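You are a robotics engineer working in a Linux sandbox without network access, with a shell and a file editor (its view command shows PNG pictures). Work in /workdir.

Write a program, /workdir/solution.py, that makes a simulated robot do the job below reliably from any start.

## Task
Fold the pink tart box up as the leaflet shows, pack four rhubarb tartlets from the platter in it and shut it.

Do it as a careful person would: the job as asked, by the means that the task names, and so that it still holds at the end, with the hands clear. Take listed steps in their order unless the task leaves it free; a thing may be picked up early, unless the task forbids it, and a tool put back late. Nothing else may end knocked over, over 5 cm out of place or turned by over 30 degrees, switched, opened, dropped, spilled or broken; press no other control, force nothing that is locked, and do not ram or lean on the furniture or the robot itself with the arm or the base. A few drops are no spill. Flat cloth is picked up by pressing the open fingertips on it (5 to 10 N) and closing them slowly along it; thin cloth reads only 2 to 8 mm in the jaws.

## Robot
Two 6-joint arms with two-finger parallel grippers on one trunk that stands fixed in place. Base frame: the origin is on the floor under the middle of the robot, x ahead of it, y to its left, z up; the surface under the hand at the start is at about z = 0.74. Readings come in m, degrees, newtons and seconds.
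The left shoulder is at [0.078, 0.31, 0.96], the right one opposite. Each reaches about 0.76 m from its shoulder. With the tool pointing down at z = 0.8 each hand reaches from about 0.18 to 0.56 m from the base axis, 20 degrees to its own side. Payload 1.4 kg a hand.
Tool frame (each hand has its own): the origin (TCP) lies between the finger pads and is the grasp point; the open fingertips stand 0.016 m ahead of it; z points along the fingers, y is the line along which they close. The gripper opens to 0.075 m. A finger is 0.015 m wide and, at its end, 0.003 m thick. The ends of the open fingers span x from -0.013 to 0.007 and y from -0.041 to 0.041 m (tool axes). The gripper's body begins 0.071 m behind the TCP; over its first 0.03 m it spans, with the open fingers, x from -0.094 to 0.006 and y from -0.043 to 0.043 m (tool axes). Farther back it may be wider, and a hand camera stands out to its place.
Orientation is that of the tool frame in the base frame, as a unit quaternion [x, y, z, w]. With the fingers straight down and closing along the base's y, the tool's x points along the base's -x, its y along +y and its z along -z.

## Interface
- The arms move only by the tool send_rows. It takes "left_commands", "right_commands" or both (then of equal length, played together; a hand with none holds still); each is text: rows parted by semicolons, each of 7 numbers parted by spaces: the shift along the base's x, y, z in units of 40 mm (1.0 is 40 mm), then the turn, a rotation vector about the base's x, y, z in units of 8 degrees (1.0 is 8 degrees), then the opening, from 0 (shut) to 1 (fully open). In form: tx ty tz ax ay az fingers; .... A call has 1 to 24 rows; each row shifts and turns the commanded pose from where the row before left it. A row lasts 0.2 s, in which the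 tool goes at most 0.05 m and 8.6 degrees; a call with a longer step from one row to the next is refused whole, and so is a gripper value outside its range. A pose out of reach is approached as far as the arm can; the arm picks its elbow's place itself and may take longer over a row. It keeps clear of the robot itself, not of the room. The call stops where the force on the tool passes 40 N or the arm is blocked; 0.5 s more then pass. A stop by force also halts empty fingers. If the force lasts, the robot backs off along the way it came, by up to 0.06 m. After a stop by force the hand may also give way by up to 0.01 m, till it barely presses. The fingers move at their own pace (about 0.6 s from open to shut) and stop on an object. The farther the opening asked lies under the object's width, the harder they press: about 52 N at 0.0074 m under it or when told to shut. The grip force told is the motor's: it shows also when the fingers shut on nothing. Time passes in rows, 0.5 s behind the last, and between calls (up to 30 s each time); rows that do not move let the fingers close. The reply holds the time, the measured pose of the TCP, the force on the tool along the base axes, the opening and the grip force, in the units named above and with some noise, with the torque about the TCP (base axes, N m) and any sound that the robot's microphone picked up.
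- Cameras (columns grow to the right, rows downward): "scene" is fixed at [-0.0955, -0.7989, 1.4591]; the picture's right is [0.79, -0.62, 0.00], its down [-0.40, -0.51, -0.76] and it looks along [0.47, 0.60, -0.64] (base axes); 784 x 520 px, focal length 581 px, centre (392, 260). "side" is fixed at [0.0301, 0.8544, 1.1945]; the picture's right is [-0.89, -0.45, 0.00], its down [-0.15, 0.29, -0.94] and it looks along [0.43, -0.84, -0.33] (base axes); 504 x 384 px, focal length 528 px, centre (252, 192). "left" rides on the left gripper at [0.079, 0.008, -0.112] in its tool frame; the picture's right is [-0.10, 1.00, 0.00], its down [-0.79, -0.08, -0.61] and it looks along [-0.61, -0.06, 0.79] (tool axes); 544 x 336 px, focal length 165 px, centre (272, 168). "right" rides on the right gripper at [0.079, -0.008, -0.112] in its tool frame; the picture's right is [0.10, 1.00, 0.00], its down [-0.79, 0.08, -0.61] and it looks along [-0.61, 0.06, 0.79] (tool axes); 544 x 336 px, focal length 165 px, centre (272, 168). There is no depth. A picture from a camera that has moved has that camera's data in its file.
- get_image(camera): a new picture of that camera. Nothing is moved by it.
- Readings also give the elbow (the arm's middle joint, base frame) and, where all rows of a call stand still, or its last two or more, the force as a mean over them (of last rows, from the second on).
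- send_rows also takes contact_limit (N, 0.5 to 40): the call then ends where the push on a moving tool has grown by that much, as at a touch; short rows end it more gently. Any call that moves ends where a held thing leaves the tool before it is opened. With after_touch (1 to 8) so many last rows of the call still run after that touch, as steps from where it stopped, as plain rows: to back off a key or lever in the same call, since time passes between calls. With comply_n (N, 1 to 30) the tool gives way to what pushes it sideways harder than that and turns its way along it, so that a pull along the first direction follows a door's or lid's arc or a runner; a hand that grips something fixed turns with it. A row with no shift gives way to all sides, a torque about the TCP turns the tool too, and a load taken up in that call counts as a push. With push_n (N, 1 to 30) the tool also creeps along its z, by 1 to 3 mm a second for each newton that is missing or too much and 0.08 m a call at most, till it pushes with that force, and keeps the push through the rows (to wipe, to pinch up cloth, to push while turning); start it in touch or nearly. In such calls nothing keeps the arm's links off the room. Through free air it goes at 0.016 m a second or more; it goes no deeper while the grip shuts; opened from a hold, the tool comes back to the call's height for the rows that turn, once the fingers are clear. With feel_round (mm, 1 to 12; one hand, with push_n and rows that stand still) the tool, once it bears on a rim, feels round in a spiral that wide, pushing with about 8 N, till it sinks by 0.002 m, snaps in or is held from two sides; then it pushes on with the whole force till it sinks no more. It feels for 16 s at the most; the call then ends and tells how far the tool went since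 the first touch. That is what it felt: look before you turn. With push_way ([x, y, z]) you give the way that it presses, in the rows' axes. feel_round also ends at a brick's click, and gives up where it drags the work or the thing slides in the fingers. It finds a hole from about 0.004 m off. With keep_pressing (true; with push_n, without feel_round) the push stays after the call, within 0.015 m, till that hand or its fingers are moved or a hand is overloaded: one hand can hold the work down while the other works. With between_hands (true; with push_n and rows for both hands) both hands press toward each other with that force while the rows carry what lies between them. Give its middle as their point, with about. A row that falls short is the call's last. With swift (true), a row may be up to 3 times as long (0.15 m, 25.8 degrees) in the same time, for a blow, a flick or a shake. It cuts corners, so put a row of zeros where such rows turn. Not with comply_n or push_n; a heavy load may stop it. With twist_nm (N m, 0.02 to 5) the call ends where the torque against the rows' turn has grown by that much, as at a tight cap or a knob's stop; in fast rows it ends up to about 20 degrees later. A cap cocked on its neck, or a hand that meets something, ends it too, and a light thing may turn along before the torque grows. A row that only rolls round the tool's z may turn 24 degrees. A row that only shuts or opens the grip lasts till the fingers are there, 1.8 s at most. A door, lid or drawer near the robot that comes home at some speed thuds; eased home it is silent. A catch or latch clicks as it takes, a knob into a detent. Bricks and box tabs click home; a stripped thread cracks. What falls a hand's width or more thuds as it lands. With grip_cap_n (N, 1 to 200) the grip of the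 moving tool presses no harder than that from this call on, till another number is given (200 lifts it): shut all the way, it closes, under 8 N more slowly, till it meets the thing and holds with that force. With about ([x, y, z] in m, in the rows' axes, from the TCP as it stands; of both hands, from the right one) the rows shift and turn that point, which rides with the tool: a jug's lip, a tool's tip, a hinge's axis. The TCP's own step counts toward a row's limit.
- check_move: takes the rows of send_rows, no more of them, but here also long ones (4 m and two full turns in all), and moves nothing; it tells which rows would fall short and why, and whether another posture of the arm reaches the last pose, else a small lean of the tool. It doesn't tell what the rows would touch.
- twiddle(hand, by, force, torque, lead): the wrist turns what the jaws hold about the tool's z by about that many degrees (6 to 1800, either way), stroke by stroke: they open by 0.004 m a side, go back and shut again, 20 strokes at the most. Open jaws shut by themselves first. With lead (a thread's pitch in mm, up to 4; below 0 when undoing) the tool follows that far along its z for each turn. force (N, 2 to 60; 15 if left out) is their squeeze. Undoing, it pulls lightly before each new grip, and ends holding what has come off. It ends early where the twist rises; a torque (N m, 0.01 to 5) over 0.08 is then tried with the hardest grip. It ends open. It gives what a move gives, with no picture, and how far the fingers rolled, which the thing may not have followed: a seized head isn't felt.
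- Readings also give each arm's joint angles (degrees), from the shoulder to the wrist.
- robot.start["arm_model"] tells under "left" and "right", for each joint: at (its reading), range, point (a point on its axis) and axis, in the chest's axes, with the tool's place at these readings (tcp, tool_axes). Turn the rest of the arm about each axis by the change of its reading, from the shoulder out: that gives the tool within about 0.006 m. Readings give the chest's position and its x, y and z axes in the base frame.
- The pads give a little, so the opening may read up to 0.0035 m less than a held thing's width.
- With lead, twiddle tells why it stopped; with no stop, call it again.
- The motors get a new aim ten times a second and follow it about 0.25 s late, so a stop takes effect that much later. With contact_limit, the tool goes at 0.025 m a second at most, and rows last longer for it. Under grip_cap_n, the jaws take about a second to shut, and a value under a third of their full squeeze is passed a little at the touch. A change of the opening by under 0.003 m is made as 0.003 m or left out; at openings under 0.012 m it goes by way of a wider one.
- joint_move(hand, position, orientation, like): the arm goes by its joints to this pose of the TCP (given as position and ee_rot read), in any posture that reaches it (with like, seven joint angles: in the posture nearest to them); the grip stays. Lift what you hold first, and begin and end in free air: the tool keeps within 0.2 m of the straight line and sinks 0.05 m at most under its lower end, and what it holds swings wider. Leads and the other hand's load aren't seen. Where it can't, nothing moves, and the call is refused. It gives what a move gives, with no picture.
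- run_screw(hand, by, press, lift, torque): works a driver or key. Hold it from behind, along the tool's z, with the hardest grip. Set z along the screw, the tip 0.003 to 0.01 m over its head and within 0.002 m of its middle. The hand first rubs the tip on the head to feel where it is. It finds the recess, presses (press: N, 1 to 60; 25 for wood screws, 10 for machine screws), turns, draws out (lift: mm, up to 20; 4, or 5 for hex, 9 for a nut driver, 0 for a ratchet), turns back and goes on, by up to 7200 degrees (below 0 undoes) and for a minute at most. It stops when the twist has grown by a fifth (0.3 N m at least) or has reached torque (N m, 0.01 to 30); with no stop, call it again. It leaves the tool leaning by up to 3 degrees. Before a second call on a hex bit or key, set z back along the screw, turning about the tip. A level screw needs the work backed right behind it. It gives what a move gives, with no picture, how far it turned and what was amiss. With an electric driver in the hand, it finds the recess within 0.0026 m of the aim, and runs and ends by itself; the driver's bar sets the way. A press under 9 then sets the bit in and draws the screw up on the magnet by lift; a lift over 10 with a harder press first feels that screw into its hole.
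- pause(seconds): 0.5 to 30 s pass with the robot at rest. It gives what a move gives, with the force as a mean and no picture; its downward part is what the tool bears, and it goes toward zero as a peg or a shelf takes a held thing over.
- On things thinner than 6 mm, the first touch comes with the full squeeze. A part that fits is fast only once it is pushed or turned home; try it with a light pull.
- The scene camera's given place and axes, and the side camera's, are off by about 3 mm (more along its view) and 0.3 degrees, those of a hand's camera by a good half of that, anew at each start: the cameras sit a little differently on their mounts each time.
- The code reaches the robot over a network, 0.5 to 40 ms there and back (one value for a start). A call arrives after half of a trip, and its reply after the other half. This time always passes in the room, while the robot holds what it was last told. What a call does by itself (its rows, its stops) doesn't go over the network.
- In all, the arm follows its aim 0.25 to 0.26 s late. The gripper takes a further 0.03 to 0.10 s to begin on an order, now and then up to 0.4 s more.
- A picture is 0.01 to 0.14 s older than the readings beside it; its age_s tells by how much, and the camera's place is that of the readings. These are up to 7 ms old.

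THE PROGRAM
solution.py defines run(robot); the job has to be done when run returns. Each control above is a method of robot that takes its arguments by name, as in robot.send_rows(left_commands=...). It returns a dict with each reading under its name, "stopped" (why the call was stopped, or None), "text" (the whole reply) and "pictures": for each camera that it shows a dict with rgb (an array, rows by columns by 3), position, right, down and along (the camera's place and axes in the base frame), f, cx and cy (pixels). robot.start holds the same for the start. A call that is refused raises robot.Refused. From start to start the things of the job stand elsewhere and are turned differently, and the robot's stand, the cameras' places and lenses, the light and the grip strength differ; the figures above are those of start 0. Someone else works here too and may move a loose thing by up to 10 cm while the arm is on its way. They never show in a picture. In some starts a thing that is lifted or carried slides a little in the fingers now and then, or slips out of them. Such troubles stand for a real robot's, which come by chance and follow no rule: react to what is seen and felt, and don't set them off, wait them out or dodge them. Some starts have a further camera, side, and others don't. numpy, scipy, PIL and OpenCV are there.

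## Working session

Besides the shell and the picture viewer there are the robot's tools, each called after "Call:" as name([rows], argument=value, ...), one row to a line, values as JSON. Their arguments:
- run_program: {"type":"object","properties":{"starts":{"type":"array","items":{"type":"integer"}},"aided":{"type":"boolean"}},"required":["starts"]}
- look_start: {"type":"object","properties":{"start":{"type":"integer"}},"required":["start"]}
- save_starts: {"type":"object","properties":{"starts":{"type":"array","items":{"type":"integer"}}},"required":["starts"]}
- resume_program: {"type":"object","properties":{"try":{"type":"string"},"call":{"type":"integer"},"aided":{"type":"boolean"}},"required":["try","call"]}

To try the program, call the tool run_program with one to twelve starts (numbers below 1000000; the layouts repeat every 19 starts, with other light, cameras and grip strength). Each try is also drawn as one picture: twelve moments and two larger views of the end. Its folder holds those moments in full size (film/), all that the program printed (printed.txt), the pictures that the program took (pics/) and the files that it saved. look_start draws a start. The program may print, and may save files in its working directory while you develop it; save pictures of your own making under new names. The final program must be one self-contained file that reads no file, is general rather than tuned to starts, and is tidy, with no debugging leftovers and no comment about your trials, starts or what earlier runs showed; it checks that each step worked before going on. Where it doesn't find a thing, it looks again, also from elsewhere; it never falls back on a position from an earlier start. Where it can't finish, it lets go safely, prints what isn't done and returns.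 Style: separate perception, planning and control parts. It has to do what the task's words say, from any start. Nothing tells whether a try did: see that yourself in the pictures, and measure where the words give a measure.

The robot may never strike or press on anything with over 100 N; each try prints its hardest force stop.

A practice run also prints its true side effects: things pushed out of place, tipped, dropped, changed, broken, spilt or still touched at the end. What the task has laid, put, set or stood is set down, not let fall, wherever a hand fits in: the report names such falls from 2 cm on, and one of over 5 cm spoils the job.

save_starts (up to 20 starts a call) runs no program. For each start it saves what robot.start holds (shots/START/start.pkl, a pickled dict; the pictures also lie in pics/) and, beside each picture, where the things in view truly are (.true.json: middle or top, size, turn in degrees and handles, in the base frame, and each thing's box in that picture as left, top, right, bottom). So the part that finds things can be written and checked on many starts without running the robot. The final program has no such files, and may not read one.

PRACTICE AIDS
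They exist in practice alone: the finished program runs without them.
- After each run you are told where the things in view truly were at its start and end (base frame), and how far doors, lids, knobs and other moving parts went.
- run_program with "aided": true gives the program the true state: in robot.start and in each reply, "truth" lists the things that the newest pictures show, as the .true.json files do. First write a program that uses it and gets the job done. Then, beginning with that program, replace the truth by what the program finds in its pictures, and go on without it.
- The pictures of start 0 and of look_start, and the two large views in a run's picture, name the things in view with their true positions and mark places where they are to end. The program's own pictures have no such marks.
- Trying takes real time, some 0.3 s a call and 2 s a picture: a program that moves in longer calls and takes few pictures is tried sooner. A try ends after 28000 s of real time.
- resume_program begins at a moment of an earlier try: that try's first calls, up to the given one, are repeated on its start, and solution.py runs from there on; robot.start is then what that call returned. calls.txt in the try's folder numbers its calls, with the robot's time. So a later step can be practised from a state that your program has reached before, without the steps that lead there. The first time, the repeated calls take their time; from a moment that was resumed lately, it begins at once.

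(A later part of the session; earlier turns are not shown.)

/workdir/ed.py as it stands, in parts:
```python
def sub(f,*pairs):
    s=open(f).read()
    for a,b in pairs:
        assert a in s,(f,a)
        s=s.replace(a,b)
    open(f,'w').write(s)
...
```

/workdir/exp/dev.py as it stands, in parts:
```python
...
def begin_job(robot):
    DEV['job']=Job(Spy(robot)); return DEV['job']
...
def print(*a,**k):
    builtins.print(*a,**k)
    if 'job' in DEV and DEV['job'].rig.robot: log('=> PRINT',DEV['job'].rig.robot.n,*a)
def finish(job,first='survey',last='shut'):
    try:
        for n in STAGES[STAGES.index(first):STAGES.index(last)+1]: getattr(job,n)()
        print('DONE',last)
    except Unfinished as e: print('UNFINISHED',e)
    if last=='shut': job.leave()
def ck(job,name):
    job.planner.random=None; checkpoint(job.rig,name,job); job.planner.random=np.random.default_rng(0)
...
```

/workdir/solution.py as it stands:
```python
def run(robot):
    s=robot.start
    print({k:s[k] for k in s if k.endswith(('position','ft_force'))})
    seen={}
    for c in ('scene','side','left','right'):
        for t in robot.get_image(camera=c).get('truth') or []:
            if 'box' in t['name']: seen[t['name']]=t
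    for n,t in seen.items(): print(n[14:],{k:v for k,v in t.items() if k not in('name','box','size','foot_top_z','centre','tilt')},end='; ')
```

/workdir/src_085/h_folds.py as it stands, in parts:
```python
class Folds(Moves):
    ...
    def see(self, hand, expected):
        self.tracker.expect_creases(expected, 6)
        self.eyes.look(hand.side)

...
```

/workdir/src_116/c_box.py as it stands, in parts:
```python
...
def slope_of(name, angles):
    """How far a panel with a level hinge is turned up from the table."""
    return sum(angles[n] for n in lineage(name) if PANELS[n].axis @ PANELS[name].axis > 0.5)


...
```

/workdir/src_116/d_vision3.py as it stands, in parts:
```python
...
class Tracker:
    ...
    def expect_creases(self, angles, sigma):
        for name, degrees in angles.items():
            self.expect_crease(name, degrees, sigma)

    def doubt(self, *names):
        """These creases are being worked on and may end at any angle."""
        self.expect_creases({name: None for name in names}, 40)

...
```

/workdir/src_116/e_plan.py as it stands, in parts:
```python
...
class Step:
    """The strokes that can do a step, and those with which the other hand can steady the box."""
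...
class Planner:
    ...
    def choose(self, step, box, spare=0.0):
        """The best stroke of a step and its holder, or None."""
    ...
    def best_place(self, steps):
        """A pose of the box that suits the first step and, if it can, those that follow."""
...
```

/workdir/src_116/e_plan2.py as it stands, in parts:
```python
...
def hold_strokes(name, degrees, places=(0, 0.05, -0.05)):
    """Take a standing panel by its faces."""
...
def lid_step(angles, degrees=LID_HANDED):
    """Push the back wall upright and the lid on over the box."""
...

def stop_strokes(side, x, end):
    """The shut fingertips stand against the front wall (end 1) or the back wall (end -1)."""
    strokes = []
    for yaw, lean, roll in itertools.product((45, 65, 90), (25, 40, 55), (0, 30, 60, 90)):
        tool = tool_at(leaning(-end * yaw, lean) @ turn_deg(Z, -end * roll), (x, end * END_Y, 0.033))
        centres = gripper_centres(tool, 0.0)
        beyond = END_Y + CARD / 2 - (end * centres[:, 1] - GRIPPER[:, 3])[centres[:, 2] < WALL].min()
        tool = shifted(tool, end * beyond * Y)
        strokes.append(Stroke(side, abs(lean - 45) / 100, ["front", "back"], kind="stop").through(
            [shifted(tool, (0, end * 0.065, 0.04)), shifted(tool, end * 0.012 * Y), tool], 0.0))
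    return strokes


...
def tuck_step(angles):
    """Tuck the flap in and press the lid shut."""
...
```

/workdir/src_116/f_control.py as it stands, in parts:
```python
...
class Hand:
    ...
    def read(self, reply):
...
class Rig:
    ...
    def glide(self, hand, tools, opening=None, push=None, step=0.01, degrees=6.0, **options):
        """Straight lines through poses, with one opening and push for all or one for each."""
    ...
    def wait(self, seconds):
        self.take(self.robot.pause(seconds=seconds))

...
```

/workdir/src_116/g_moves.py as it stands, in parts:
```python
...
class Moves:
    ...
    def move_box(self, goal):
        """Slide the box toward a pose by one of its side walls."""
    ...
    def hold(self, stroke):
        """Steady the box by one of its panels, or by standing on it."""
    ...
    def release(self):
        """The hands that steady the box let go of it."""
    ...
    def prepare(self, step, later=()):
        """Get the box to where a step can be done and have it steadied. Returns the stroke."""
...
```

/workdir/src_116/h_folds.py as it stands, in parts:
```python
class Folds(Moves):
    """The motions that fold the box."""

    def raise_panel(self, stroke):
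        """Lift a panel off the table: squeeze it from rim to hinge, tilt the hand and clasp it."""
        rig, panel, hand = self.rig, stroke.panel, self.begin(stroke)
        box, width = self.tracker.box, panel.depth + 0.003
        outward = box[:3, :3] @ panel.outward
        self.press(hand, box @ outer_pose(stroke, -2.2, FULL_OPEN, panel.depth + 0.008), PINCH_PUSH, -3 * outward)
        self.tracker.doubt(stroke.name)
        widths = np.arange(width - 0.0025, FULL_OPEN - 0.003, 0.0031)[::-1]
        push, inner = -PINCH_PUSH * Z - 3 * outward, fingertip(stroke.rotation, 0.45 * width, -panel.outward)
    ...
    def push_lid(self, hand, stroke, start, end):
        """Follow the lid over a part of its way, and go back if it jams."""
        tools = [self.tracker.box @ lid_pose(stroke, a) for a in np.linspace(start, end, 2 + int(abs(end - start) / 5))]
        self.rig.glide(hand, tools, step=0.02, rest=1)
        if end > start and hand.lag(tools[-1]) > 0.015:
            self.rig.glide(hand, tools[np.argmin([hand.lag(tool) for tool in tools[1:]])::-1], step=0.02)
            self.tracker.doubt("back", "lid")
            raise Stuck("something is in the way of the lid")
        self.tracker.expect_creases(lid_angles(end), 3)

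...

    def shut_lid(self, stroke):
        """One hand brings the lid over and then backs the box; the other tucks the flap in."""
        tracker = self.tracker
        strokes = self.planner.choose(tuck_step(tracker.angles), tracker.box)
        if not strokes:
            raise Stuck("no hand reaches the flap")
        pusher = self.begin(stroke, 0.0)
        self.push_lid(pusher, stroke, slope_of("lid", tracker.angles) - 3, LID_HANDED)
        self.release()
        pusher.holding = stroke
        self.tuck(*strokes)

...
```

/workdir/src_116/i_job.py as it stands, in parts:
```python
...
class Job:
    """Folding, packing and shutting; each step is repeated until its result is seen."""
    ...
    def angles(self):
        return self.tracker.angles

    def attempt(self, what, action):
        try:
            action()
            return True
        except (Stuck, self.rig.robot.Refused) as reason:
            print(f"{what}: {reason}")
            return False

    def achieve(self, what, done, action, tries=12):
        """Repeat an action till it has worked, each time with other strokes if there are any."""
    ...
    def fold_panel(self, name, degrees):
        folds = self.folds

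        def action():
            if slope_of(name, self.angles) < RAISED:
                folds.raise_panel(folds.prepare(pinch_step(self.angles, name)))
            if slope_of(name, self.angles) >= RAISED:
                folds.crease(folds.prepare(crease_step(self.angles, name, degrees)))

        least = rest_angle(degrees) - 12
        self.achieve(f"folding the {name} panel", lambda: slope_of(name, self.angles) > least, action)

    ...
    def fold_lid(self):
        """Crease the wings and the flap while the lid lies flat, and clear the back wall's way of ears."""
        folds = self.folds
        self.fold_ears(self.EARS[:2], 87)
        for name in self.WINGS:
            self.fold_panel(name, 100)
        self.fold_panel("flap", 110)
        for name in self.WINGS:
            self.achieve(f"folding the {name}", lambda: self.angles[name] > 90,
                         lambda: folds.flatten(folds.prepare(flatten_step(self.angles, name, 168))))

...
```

```bash
cd /workdir && grep -n "SH *=" exp/dev.py; python3 - <<'EOF'
import glob,re
for f in sorted(glob.glob('runs/1[0]*_start*/trace.txt')+glob.glob('runs/09[35]_start*/trace.txt')):
    L=open(f).read().split('\n')
    if not any('shut_lid' in l for l in L): continue
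    cur={}; out=[]; mx={}
    for l in L:
        if l.startswith('=='):
            t=l.split()[2]
            if t in('lift_back','shut_lid'): out.append(t[:4]+' '+' '.join(f"{cur.get(k)}" for k in('N','F','NW','FW')))
        elif l.startswith('=>'):
            if l.split()[2]=='roll_in': out.append('roll '+' '.join(f"{cur.get(k)}" for k in('N','F')))
        else:
            for k,v in re.findall(r'(\w+)=(-?\d+)',l): cur[k]=int(v); mx[k]=max(mx.get(k,0),int(v))
    print(f[5:].split('/')[0],' | '.join(out),'max',mx.get('NW'),mx.get('FW'))
EOF
```

```text
5:SH={'near':'N','far':'F','front':'fr','top':'top','inner':'in','back':'bk','lid':'lid','flap':'flap','near front ear':'NF','near back ear':'NB','far front ear':'FF','far back ear':'FB','near wing':'NW','far wing':'FW'}
093_start47 roll 89 89 | lift 89 89 94 94 | shut 89 89 94 94 max 162 163
093_start49 roll 89 89 | lift 89 89 93 93 | shut 89 89 93 93 max 161 161
093_start56 roll 88 89 | lift 88 89 93 94 | shut 88 89 93 94 max 161 163
093_start57 roll 90 89 | lift 90 89 92 93 | shut 90 89 92 93 max 159 162
093_start58 roll 88 88 | lift 88 88 91 94 | shut 88 88 91 94 max 158 162
093_start60 roll 88 88 | lift 88 88 92 93 | shut 88 88 92 93 max 159 161
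093_start63 roll 89 89 | lift 90 89 94 93 | shut 90 89 94 93 max 162 162
093_start64 roll 88 88 | lift 88 88 88 93 | shut 90 88 88 93 max 152 161
093_start67 roll 88 88 | lift 88 88 91 94 | shut 88 88 91 94 max 157 163
093_start69 roll 88 89 | lift 89 89 91 94 | shut 89 89 91 94 max 158 162
093_start71 roll 89 89 | lift 89 89 94 94 | shut 89 89 94 94 max 163 163
093_start74 roll 89 90 | lift 89 90 92 93 | shut 89 90 92 93 max 159 161
095_start205 roll 89 89 | lift 89 89 94 91 | shut 89 89 94 91 max 163 158
095_start206 roll 89 90 | lift 89 90 92 94 | shut 89 90 92 84 max 159 163
095_start212 roll 89 88 | lift 92 88 92 93 | shut 92 88 92 87 max 160 161
095_start213 roll 89 88 | lift 89 88 92 93 | shut 89 88 92 93 max 158 161
095_start214 roll 89 89 | lift 89 89 94 95 | shut 89 89 94 95 max 162 164
095_start217 roll 89 89 | lift 89 89 90 94 | shut 92 89 90 94 max 156 162
095_start60 roll 88 88 | lift 88 88 92 94 | shut 92 89 92 94 max 159 162
095_start67 roll 88 88 | lift 88 88 91 94 | shut 88 88 91 94 max 158 162
102_start206 roll 88 89 | lift 88 89 90 93 | shut 92 89 90 93 max 156 161
102_start215 roll 88 88 | lift 88 88 92 91 | shut 88 88 92 91 max 158 158
102_start216 roll 88 88 | lift 88 88 91 94 | shut 88 88 91 94 max 157 162
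102_start218 roll 88 88 | lift 88 88 92 92 | shut 88 88 92 92 max 159 160
102_start219 roll 89 89 | lift 89 89 93 94 | shut 89 89 93 94 max 161 162
102_start41 roll 88 88 | lift 88 88 92 93 | shut 88 88 92 93 max 160 161
102_start47 roll 89 89 | lift 89 89 94 95 | shut 89 89 94 95 max 162 164
102_start56 roll 89 88 | lift 92 88 92 94 | shut 92 88 92 94 max 160 163
102_start58 roll 89 89 | lift 89 89 92 94 | shut 89 89 92 94 max 158 162
102_start60 roll 89 88 | lift 89 88 92 93 | shut 89 88 92 93 max 160 160
102_start67 roll 88 88 | lift 88 88 92 94 | shut 88 88 92 94 max 159 163
107_start206 roll 89 89 | lift 91 89 92 93 | shut 91 89 92 93 max 159 160
107_start212 roll 89 89 | lift 89 89 90 92 | shut 92 89 90 92 max 156 159
107_start215 roll 89 88 | lift 89 88 90 91 | shut 89 88 90 91 max 156 158
107_start220 roll 89 89 | lift 91 89 92 95 | shut 91 89 92 95 max 160 164
107_start221 roll 88 88 | lift 89 88 92 95 | shut 89 90 92 95 max 160 164
107_start222 roll 89 88 | lift 90 88 92 95 | shut 90 88 92 95 max 160 164
107_start223 roll 89 88 | lift 89 88 91 94 | shut 89 88 91 94 max 158 163
107_start224 roll 89 89 | lift 89 89 94 93 | shut 89 89 94 93 max 162 162
107_start226 roll 89 89 | lift 89 89 92 93 | shut 89 89 92 93 max 160 160
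107_start227 roll 88 89 | lift 91 89 93 92 | shut 89 89 93 92 max 161 159
107_start47 roll 89 88 | lift 89 88 92 93 | shut 89 88 92 93 max 159 161
107_start60 roll 89 89 | lift 89 89 92 93 | shut 89 89 92 93 max 160 161
```

```bash
cd /workdir && for r in 107_start212 107_start220 107_start227 102_start206 102_start56; do echo "#### $r"; awk '/== .* lift_front/{p=0} /=> .* roll_in/{p=1} p' runs/$r/trace.txt | grep -B4 -A1 -E " N=" | grep -v LOOK | cut -c1-110 | head -34; done
```

```text
#### 107_start212
=> 253 roll_in front l0.2 b2,-5,0 top=87 fr=89 in=92 F=89 N=89
=> CK fold_front 253 496
--
385 travel r -98,-2,83 d-5,-2,-3 w32.1 F1,0,0 g0 b1,-5,0 
387 seize r -90,-2,25 d-3,-2,-2 w32.1 F0,1,2 g0 b1,-3,0 
388 seize r -90,-2,24 d-3,-2,-2 w2.1 F0,0,5 g55 b-3,-3,0 
389 move_box r -53,-4,24 d-11,-1,0 w2.1 F-4,-1,6 g54 b33,-4,1 N=92 
390 let_go r -81,-1,94 d-1,0,0 w32.1 F0,0,-1 g0 b-4,-4,0 
#### 107_start220
=> 279 roll_in front l0.2 b5,-3,0 top=89 in=90 fr=89 NF=90 F=89 N=89
=> CK fold_front 279 552
--
311 travel r -95,0,87 d-2,0,1 w32.4 F3,0,-1 g0 b4,-2,0 
313 seize r -91,1,24 d-5,1,-3 w32.4 F-2,-1,1 g0 b-5,-3,0 
314 seize r -90,1,24 d-4,1,-3 w2.1 F-2,-2,1 g50 b-1,-5,-1 
315 move_box r -98,60,23 d-3,-2,0 w2.1 F0,-3,4 g50 b-11,35,-13 N=91 
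316 let_go r -88,2,92 d-2,-1,-2 w32.1 F0,0,-2 g0 b1,-5,0 
#### 107_start227
=> 285 roll_in front l0.2 b-3,-9,0 top=88 FF=90 in=91 fr=89 NF=90 F=89 N=89
=> CK fold_front 285 568
--
== 419 move_box 362,-171,14
421 travel r -89,1,89 d4,0,2 w32.2 F2,1,0 g0 b-2,-5,0 
423 seize r -88,1,24 d-1,1,-2 w32.2 F-3,-1,1 g0 b-7,-8,0 
424 seize r -86,1,24 d0,1,-2 w2.2 F-2,-1,1 g52 b-2,-8,0 N=91 
425 move_box r -43,39,24 d-2,-2,0 w2.2 F-2,-3,4 g52 b40,28,-3 
--
== 435 lift_back flap r0.0 402,-127,11
436 travel r -3,-344,71 d1,2,0 w40.0 F-3,2,1 g0 b4,-3,0 tilt2 
438 seize r 11,-323,18 d0,-1,0 w40.0 F-1,0,1 g0 b0,-2,0 tilt2 
439 seize r 13,-320,18 d1,2,0 w2.2 F-1,-1,3 g52 b0,-3,0 flap=65 N=89 
440 lift_back r 13,-133,225 d2,-1,-1 w2.2 F-4,-3,-1 g52 b-1,-1,1 flap=68 lid=13 
#### 102_start206
=> 328 roll_in front l0.2 b3,-2,0 top=80 in=99 fr=90 NF=90 FF=90 N=89 F=89
=> CK fold_front 328 602
--
   T 561 rhub 431,-132,755 tilt 0
   T 561 rhub 360,-146,755 tilt 0
   T 561 rhub 412,-66,755 tilt 0
   T 561 rhub 348,-80,755 tilt 0
561 move_box r -53,-3,23 d-14,1,-1 w1.9 F-5,-1,6 g59 b33,-6,-2 N=92 
562 let_go r -73,3,96 d3,3,2 w31.8 F0,1,-1 g0 b-2,-1,0 
=> 565 move_box b1,-1,0 N=92
== 565 hold stop l0.1 383,-103,12
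#### 102_start56
=> 267 roll_in front l0.2 b2,-7,0 top=88 in=91 fr=89 F=89 N=89
=> CK fold_front 267 522
--
457 travel r -89,2,89 d4,2,2 w31.9 F2,1,-1 g0 b1,-4,-1 
459 seize r -90,-1,26 d-3,-2,-1 w31.9 F-1,0,1 g0 b-3,-3,0 NF=90 
460 seize r -89,-1,25 d-2,-1,-1 w2.2 F-2,0,1 g52 b-2,-4,0 
461 move_box r -46,23,25 d-10,-4,0 w2.2 F-4,-2,4 g52 b39,26,5 N=92 
462 let_go r -78,3,95 d1,0,-1 w32.1 F1,1,0 g0 b-3,-5,0 
```

```bash
cd /workdir; sed -n 1,175p src/e_plan.py
```

```text
# =====================================================================================
# Planning
# =====================================================================================

DOWN = np.diag([-1.0, 1.0, -1.0])
FINGER_BALLS = np.count_nonzero(FINGER_SIDE)


def joint_path(arm, start, end, speed=1.0):
    """A smooth line in joint space, one posture a row."""
    frames = arm.forward(np.linspace(start, end, 6))
    steps = np.array([difference(a, b) for a, b in zip(frames, frames[1:])])
    rows = 5 * max(length(steps[:, :3]).max() / 0.04, length(steps[:, 3:]).max() / 0.13) / speed
    pace = np.cumsum([0.5] + [1.0] * int(rows) + [0.5, 0.2])
    return [start + (end - start) * t for t in pace / pace[-1]]


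def line(start, end, step=0.01, degrees=6.0):
    """Tool poses on a straight line, without the first."""
    change = difference(start, end)
    count = 1 + int(max(length(change[:3]) / step, np.degrees(length(change[3:])) / degrees))
    return [moved(start, change * (i + 1) / count) for i in range(count)]


def tool_at(rotation, point, on_tool=(-0.0035, 0, TIP)):
    """The tool pose that puts a point of the tool on a point in space."""
    return pose(rotation, np.asarray(point) - rotation @ np.asarray(on_tool, float))


def backed(tool, distance):
    return shifted(tool, -distance * tool[:3, 2])


def upright_tool(closing):
    """Rotation of a tool that points down and closes along a level direction."""
    return np.array([np.cross(closing, -Z), closing, -Z]).T


def leaning(yaw, lean):
    """Rotation of a tool that points `lean` degrees off straight down, toward a heading."""
    return turn_deg(Z, yaw) @ DOWN @ turn_deg(Y, -lean)


def fingertip(rotation, width=0.0, toward=Z):
    """In the tool frame, the lower corner of the end of the finger on one side."""
    return np.array([-0.0035 - 0.0055 * np.clip(10 * rotation[2, 0], -1, 1),
                     np.sign(rotation[:, 1] @ toward) * width / 2, TIP])


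class Stroke:
    """One way to do a step: the poses (box frame) that a hand has to reach."""
    kind = "grip"

    def __init__(self, side, cost=0.0, touches=(), **details):
        self.side, self.cost, self.touches = side, cost, list(touches)
        self.__dict__.update(details)

    def through(self, tools, width=FULL_OPEN, push=0.0):
        """Set the poses, with the opening and the downward push at each."""
        self.tools = np.array(tools)
        self.width, self.push = (np.broadcast_to(value, len(self.tools)) for value in (width, push))
        return self

    def is_like(self, other):
        return self.side == other.side and np.allclose(self.tools[-1], other.tools[-1], atol=0.1)


class Step:
    """The strokes that can do a step, and those with which the other hand can steady the box."""

    def __init__(self, angles, strokes, holders=None):
        self.strokes = clear_of_card(strokes, angles)
        self.holders = holders and clear_of_card(holders, angles)


def clear_of_card(strokes, angles, least=0.0, first=0):
    """The strokes in which, from pose `first` on, the gripper meets no standing panel but those it is meant to."""
    frames = panel_frames(angles)
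    standing = [n for n in NAMES if apply(frames[n], PANELS[n].outline)[:, 2].max() > 0.01]

    def clear(stroke):
        names = [n for n in standing if n not in stroke.touches]
        centres = gripper_centres(stroke.tools[first:], stroke.width[first:])
        return np.min(box_distance(centres, frames, names) - GRIPPER[:, 3]) > least

    return [stroke for stroke in strokes if clear(stroke)]


def gap(balls, others):
    """Least distance between two sets of balls; the first may be a stack of sets."""
    (centres, radii), (other_centres, other_radii) = balls, others
    squares = ((centres ** 2).sum(-1)[..., None] + (other_centres ** 2).sum(-1)
               - 2 * centres @ other_centres.T)
    return (np.sqrt(np.abs(squares)) - radii[:, None] - other_radii).min((-1, -2))


def merged(centres, radii):
    return centres.reshape(-1, 3), np.resize(radii, centres.size // 3)


class Planner:
    """Chooses strokes, places for the box and free paths. Room below 0 is too little."""
    PLACES = np.array(list(itertools.product(
        np.arange(0.28, 0.47, 0.02), np.arange(-0.36, -0.03, 0.02), np.radians(np.arange(-42, 31, 6)))))
    BORNE = np.array([(x, y, 0) for x in (-0.06, 0.06) for y in (0.08, -0.2)])
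    SPARE = 0.35

    def __init__(self, tracker, table):
        self.tracker, self.table = tracker, table
        self.random = np.random.default_rng(0)
        self.failed = []

    def bodies(self, side, q, width):
        """An arm as balls: where it truly is, and where the robot's own keep-out takes it to be."""
        tracker = self.tracker
        return (tracker.arm(side).balls(q, width),
                tracker.arms[side].balls(q - tracker[side, "zero"], width))

    def room(self, side, q, width, beside=None, aim=False, picking=False):
        """Spare distance of an arm from the robot, the table and what stands on it."""
        true, read = self.bodies(side, q, width)
        centres, radii = read[0][..., 3:, :], read[1][3:]
        plate = length(np.maximum(np.abs(centres - PLATE_CENTRE) - PLATE_HALF, 0)) - 0.02
        rooms = [(np.minimum(plate, length(centres[..., :2]) - 0.06) - radii).min(-1)]
        gripper, foot = centres[..., -len(GRIPPER):, :], self.tracker.arms[side].points[0]
        for part in (foot, *np.moveaxis(read[0][..., :3, None, :], -3, 0)):
            rooms.append((length(gripper - part) - GRIPPER[:, 3]).min(-1) - 0.055)
        if beside is not None:
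            rooms.append(gap(read, beside[1]) - 0.008)
        if not aim:
            centres, radii = true
            things = self.table.distance(centres) - 0.01 - radii
            rooms.append(things[..., :-FINGER_BALLS if picking else None].min(-1))
            rooms.append((centres[..., 2] - radii)[..., :-FINGER_BALLS].min(-1) - TABLE - CARD)
            if beside is not None:
                rooms.append(gap(true, beside[0]) - 0.004)
        return np.min(rooms, 0)

    def aims(self, stroke, q):
        """The aims that give a stroke's push in its postures."""
        return q + self.tracker.arm(stroke.side).strain(q, -np.outer(stroke.push, Z))

    def rate(self, stroke, boxes, beside=None):
        """How comfortable (up to 1) a stroke is with the box at each of some poses."""
        q, margin = self.tracker.arm(stroke.side).solve(boxes[:, None] @ stroke.tools)
        score = np.minimum((margin.min(1) - 2) / 8, 1)
        score[np.abs(np.diff(q, axis=1)).max((1, 2), initial=0) > 2] = -9
        fit = score > 0
        if fit.any():
            q = q[fit]
            room = self.room(stroke.side, q, stroke.width, beside, picking=stroke.kind == "pick")
            if stroke.push.any():
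                borne = self.table.support(apply(boxes[fit, None] @ stroke.tools, TIPS)) - 0.02
                room = np.min([room, np.where(stroke.push > 0, borne, room),
                               self.room(stroke.side, self.aims(stroke, q), stroke.width, beside, True)], 0)
            score[fit] = np.minimum(score[fit], room.min(1) / 0.015)
        return score

    def obstacle(self, side, q, aims, width):
        """An arm in some postures as one obstacle for the other."""
        return (merged(*self.bodies(side, q, width)[0]),
                merged(*self.bodies(side, np.array([q, aims]), width)[1]))

    def standing(self, hand):
        return self.obstacle(hand.side, hand.q, hand.q + hand.aim - hand.motors, hand.width)

    def sweep(self, stroke, box):
        q = self.tracker.arm(stroke.side).solve(box @ stroke.tools)[0]
        return self.obstacle(stroke.side, q, self.aims(stroke, q), stroke.width)

    def ranked(self, strokes, box, beside=None, spare=0.0):
        """The possible strokes, best first; those that have failed count as worse."""
        rates = {stroke: self.rate(stroke, box[None], beside)[0] for stroke in strokes}
        return sorted((stroke for stroke in strokes if rates[stroke] > spare),
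                      key=lambda s: s.cost - rates[s] + 0.3 * sum(map(s.is_like, self.failed)))
```

```bash
cd /workdir && sed -n 175,262p src/e_plan.py; cat fake.py | head -90
```

```text
                      key=lambda s: s.cost - rates[s] + 0.3 * sum(map(s.is_like, self.failed)))

    def choose(self, step, box, spare=0.0):
        """The best stroke of a step and its holder, or None."""
        strokes = self.ranked(step.strokes, box, spare=spare)
        if step.holders is None:
            return (strokes[0], None) if strokes else None
        holders = self.ranked(step.holders, box, spare=spare)
        for stroke in strokes[:10]:
            others = [holder for holder in holders if holder.side != stroke.side]
            for holder in self.ranked(others, box, self.sweep(stroke, box), spare):
                return stroke, holder
        return None

    def overhang(self, boxes):
        return -self.table.support(apply(boxes, self.BORNE)).min(-1)

    def teeters(self):
        """Whether the box has crept so near the table's edge that it should be slid back by a wall."""
        return self.overhang(self.tracker.box) > 0.03 and has_handle(self.tracker.angles)

    def free_places(self):
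        """The places (x, y, yaw) to which the box can slide, and what is bad about each."""
        now, frames = self.tracker["place"], panel_frames(self.tracker.angles)
        rim = np.vstack([apply(frames[name], RIMS[name][0][::6]) for name in NAMES])
        places = np.vstack([now, self.PLACES])
        ways = np.array([[placed(*p) for p in np.linspace(now, place, 6)] for place in places])
        clear = self.table.distance(apply(ways, rim)).min(-1)
        overhang = self.overhang(ways[:, -1])
        free = (clear.min(1) >= min(clear[0, 0], 0.015) - 0.003) & (clear[:, -1] > 0.015) & (overhang < 0.02)
        free[0] = True
        cost = length((places - now) * (1, 1, 0.2)) + 25 * np.maximum(overhang, 0)
        cost[1:] += 0.3
        return places[free], cost[free]

    def best_place(self, steps):
        """A pose of the box that suits the first step and, if it can, those that follow."""
        places, cost = self.free_places()
        boxes = np.array([placed(*place) for place in places])
        gains, parts = [], []
        for k, step in enumerate(steps):
            groups = [step.strokes, step.holders or []]
            rates = [np.reshape([self.rate(s, boxes) for s in group], (-1, len(boxes))) for group in groups]
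            gain = np.zeros(len(boxes))
            for stroke, rate in zip(step.strokes, rates[0]):
                others = [holder.side != stroke.side for holder in groups[1]]
                if step.holders is not None:
                    rate = np.minimum(rate, rates[1][others].max(0, initial=0))
                gain = np.maximum(gain, (rate > self.SPARE) * (2 + rate - stroke.cost))
            gains.append((gain + 20 * (gain > 0) * (k == 0)) * 0.8 ** k)
            parts.append([list(zip(group, rate)) for group, rate in zip(groups, rates)])
        gains, checked = np.array(gains), set()
        while True:
            score = (gains * np.cumprod(gains > 0, 0)).sum(0) - cost
            best = score.argmax()
            if gains[0, best] == 0:
                raise Stuck("there is no place on the table where the hands can do it")
            if best in checked:
                return boxes[best]
            checked.add(best)
            for k, step in enumerate(steps):
                if step.holders is not None and gains[:k + 1, best].all():
                    part = copy.copy(step)
                    part.strokes, part.holders = (
                        [s for s, rate in group if rate[best] > self.SPARE] for group in parts[k])
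                    if not self.choose(part, boxes[best], self.SPARE):
                        gains[k] *= np.minimum(1, 0.9 + 2 * length((places - places[best]) * (1, 0.5, 0.15)))
                        gains[k, best] = 0

    def picks(self, spot, others):
        """The strokes that take up a tartlet; close by the robot the hand has to lean toward it."""
        for leans in (LEANS, [-12], [-24]):
            step = tart_step(self.tracker.angles, spot, others, FULL_OPEN, itertools.product(SIDES, leans))
            strokes = self.ranked(step.strokes, self.tracker.box, spare=0.1)
            if strokes:
                return strokes
        raise Stuck("no hand reaches the tartlet")

    def transfer(self, picks, step):
        """The best pair of strokes that takes a tartlet up and sets it down in the box, or None."""
        box = self.tracker.box
        for place in self.ranked(step.strokes, box, spare=0.1):
            same = [pick for pick in picks if pick.grasp == place.grasp]
            for pick in sorted(same, key=lambda pick: abs(pick.yaw - place.yaw))[:6]:
                way = Stroke(pick.side, kind="pick").through(line(pick.tools[0], place.tools[0], 0.05, 15))
                if self.rate(way, box[None])[0] > 0:
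                    return pick, place
        return None
# dry run of solution.py on an ideal robot, to catch plain errors
import sys,pickle,numpy as np,os,time,json,glob,shutil
os.environ['OMP_NUM_THREADS']='1'
S=sys.argv[1] if len(sys.argv)>1 else 16
shutil.rmtree(f'/tmp/fk/{S}',ignore_errors=True); os.makedirs(f'/tmp/fk/{S}'); os.chdir(f'/tmp/fk/{S}')
G={}; exec(compile(open('/workdir/solution.py').read(),'/workdir/solution.py','exec'),G)
st=pickle.load(open(f'/workdir/shots/{S}/start.pkl','rb'))
T={tuple(t['centre'][:2]) for f in glob.glob(f'/workdir/shots/{S}/pics/*.true.json') for t in json.load(open(f))['things'] if t['name']=='rhubarb tartlet'}
T=np.array([[*t,.748] for t in T])
def send(self,hand,aims,opening=None,**o):
    hand.aim=aims[-1]; hand.motors=aims[-1]-np.where(hand.lead>0,*hand.friction)*hand.lead; hand.direction=hand.lead.copy(); hand.squeeze=50
    hand.cap=o.get('grip_cap_n',getattr(hand,'cap',200))
    if opening is not None: hand.opening=float(np.ravel(opening)[-1]); hand.width=max(hand.opening,.048 if hand.cap==3 else .003)
    self.robot.n+=1; self.robot.t+=.2*len(aims)+.5
    return True
_a=G['Hand'].aims; G['Hand'].aims=lambda s,p,*f:_a(s,p)
G['Rig'].send=send; G['Rig'].relax=lambda s,h:0; G['Rig'].wait=lambda s,t:setattr(s.robot,'t',s.robot.t+t)
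E=G['Eyes']; E.look=lambda s,*a,**k:s.tracker.expect_creases({n:None for n in G['NAMES']},1); E.tartlets_near=lambda s,n,t:np.array([t]); G['Folds'].seat=lambda s,h,k:(s.let_off(s.rig.other(h)),2)[1]
def survey(job):
    rig,eyes,tr=job.rig,job.eyes,job.tracker
    ps=[rig.picture(n,st['pictures'][n]) for n in ('left','right','scene')]
    eyes.find_blank(ps); [eyes.calibrate(p) for p in ps[:2]]
    for h in rig.hands.values(): h.goal=h.q
    job.table.platter=T[:,:2]; job.table.survey(eyes.views(list(map(rig.masked,ps))),tr['place'])
    for h in rig.hands.values():
        job.folds.park(h); n=len(job.folds.lookouts(tr['place'],[h.side]))
        if n<4: G['print']('lookouts',h.side,n)
def stock(job):
    n=len(job.folds.lookouts(job.tracker['place'])),len(job.folds.lookouts(T.mean(0)))
    if min(n)<4: G['print']('lookouts',n)
    job.loose=sorted(T,key=lambda t:-t[0])[len(job.packed):]
G['Job'].survey=survey; G['Job'].take_stock=stock; G['ck']=lambda *a:0
class Rb:
    start=st
    class Refused(Exception): pass
    def get_image(s,camera): return {'pictures':st['pictures']}
    def pause(s,seconds): return st
t=time.time(); G['run'](Rb()); L=open('trace.txt').read()
print('S',S,'cpu',round(time.time()-t),'sim',round(G['DEV']['job'].rig.robot.t),'moves',L.count('move_box')//2)
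```

```bash
cd /workdir && cat > /tmp/p.py <<'EOF'
from ed import *
sub('src/e_plan2.py',('''def stop_strokes(side, x, end):''','''def spread_step(angles):
    """Each hand takes a side wall and leans it out, which makes room for the lid's wings."""
    return Step(angles, hold_strokes("near", 85), hold_strokes("far", 85))


def stop_strokes(side, x, end):'''))
sub('src/h_folds.py',('''    """The motions that fold the box."""
''','''    """The motions that fold the box."""
    jammed = False
'''),('''            self.tracker.doubt("back", "lid")
''','''            self.tracker.doubt("back", "lid")
            self.jammed = True
'''),('''    def shut_lid(self, stroke):''','''    def spread(self, stroke):
        """Pull the side walls apart, as far as their locked ears let them go."""
        hand = self.hold(stroke)
        outward = self.tracker.box[:3, :3] @ stroke.panel.outward
        self.rig.glide(hand, hand.target, push=4 * outward - 2.5 * Z, rest=6)
        self.rig.glide(hand, hand.target, push=-2.5 * Z, rest=1)
        self.tracker.expect_creases({"near": 89, "far": 89}, 2)
        self.release()
        self.see(hand, {})

    def shut_lid(self, stroke):'''))
sub('src/i_job.py',("flatten_step(self.angles, name, 168)","flatten_step(self.angles, name, 172)"),
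('''        folds = self.folds
        self.achieve("shutting the lid", lambda: slope_of("lid", self.angles) > 172,
                     lambda: folds.shut_lid(folds.prepare(lid_step(self.angles), [tuck_step(self.angles)])))
''','''        folds, planner = self.folds, self.planner

        def action():
            if folds.jammed:
                folds.jammed = False
                folds.spread(folds.prepare(spread_step(self.angles)))
            push, tuck = lid_step(self.angles), tuck_step(self.angles)
            if not planner.choose(tuck, self.tracker.box):
                folds.move_box(planner.best_place([push, tuck]))
            folds.shut_lid(folds.prepare(push, [tuck]))

        self.achieve("shutting the lid", lambda: slope_of("lid", self.angles) > 172, action)
'''))
EOF
PYTHONPATH=. python3 /tmp/p.py; grep -n -A8 "def expect_creases" src/*.py
cat > exp/e41.py <<'EOF'
_fs=flatten_step
def flatten_step(angles,name,degrees): return _fs(angles,name,160 if name=='near wing' else degrees)
_ach=Job.achieve
def _ach2(job,what,done,action,tries=12):
    if what=='folding the near wing': done=lambda: job.angles['near wing']>78
    return _ach(job,what,done,action,4 if what=='shutting the lid' else tries)
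Job.achieve=_ach2
def run(robot):
    job=begin_job(robot); finish(job,last='pack'); f=job.folds
    def lean_in():
        f.hold(f.prepare(Step(job.angles,hold_strokes('near',96),hold_strokes('far',90)))); job.rig.wait(1); f.release(); f.see(job.rig.hands['right'],{})
    job.attempt('lean in',lean_in)
    f.jammed=not hasattr(robot,'send_rows')
    ck(job,'leaned'); finish(job,'shut')
EOF
./mk.sh e41; timeout 400 python3 fake.py 3 2>&1 | tail -5; grep "^==" /tmp/fk/3/trace.txt | tail -14
```

```text
src/d_vision3.py:88:    def expect_creases(self, angles, sigma):
src/d_vision3.py-89-        for name, degrees in angles.items():
src/d_vision3.py-90-            self.expect_crease(name, degrees, sigma)
src/d_vision3.py-91-
src/d_vision3.py-92-    def doubt(self, *names):
src/d_vision3.py-93-        """These creases are being worked on and may end at any angle."""
src/d_vision3.py-94-        self.expect_creases({name: None for name in names}, 40)
src/d_vision3.py-95-
src/d_vision3.py-96-    def loosen(self):
DONE pack
DONE shut
S 3 cpu 53 sim 807 moves 6
== 236 lift_back flap r0.2 400,-160,12
== 242 raise_back grip r0.1 400,-160,12
== 248 pack pick l-0.1 400,-160,12
== 262 pack pick l-0.1 400,-160,12
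== 275 pack pick l-0.1 400,-160,12
== 288 pack pick l-0.4 400,-160,12
== 301 hold far l0.4 400,-160,12
== 305 hold near r0.0 400,-160,12
== 311 hold far l0.4 400,-160,12
== 316 hold near r0.0 400,-160,12
== 324 hold stop l0.1 400,-160,12
== 327 shut_lid grip r0.1 400,-160,12
== 330 tuck front l0.0 400,-160,12
== 333 hold stop r0.1 400,-160,12
```

```bash
cd /workdir; tail -5 solution.py
```

```text
    def lean_in():
        f.hold(f.prepare(Step(job.angles,hold_strokes('near',96),hold_strokes('far',90)))); job.rig.wait(1); f.release(); f.see(job.rig.hands['right'],{})
    job.attempt('lean in',lean_in)
    f.jammed=not hasattr(robot,'send_rows')
    ck(job,'leaned'); finish(job,'shut')
```

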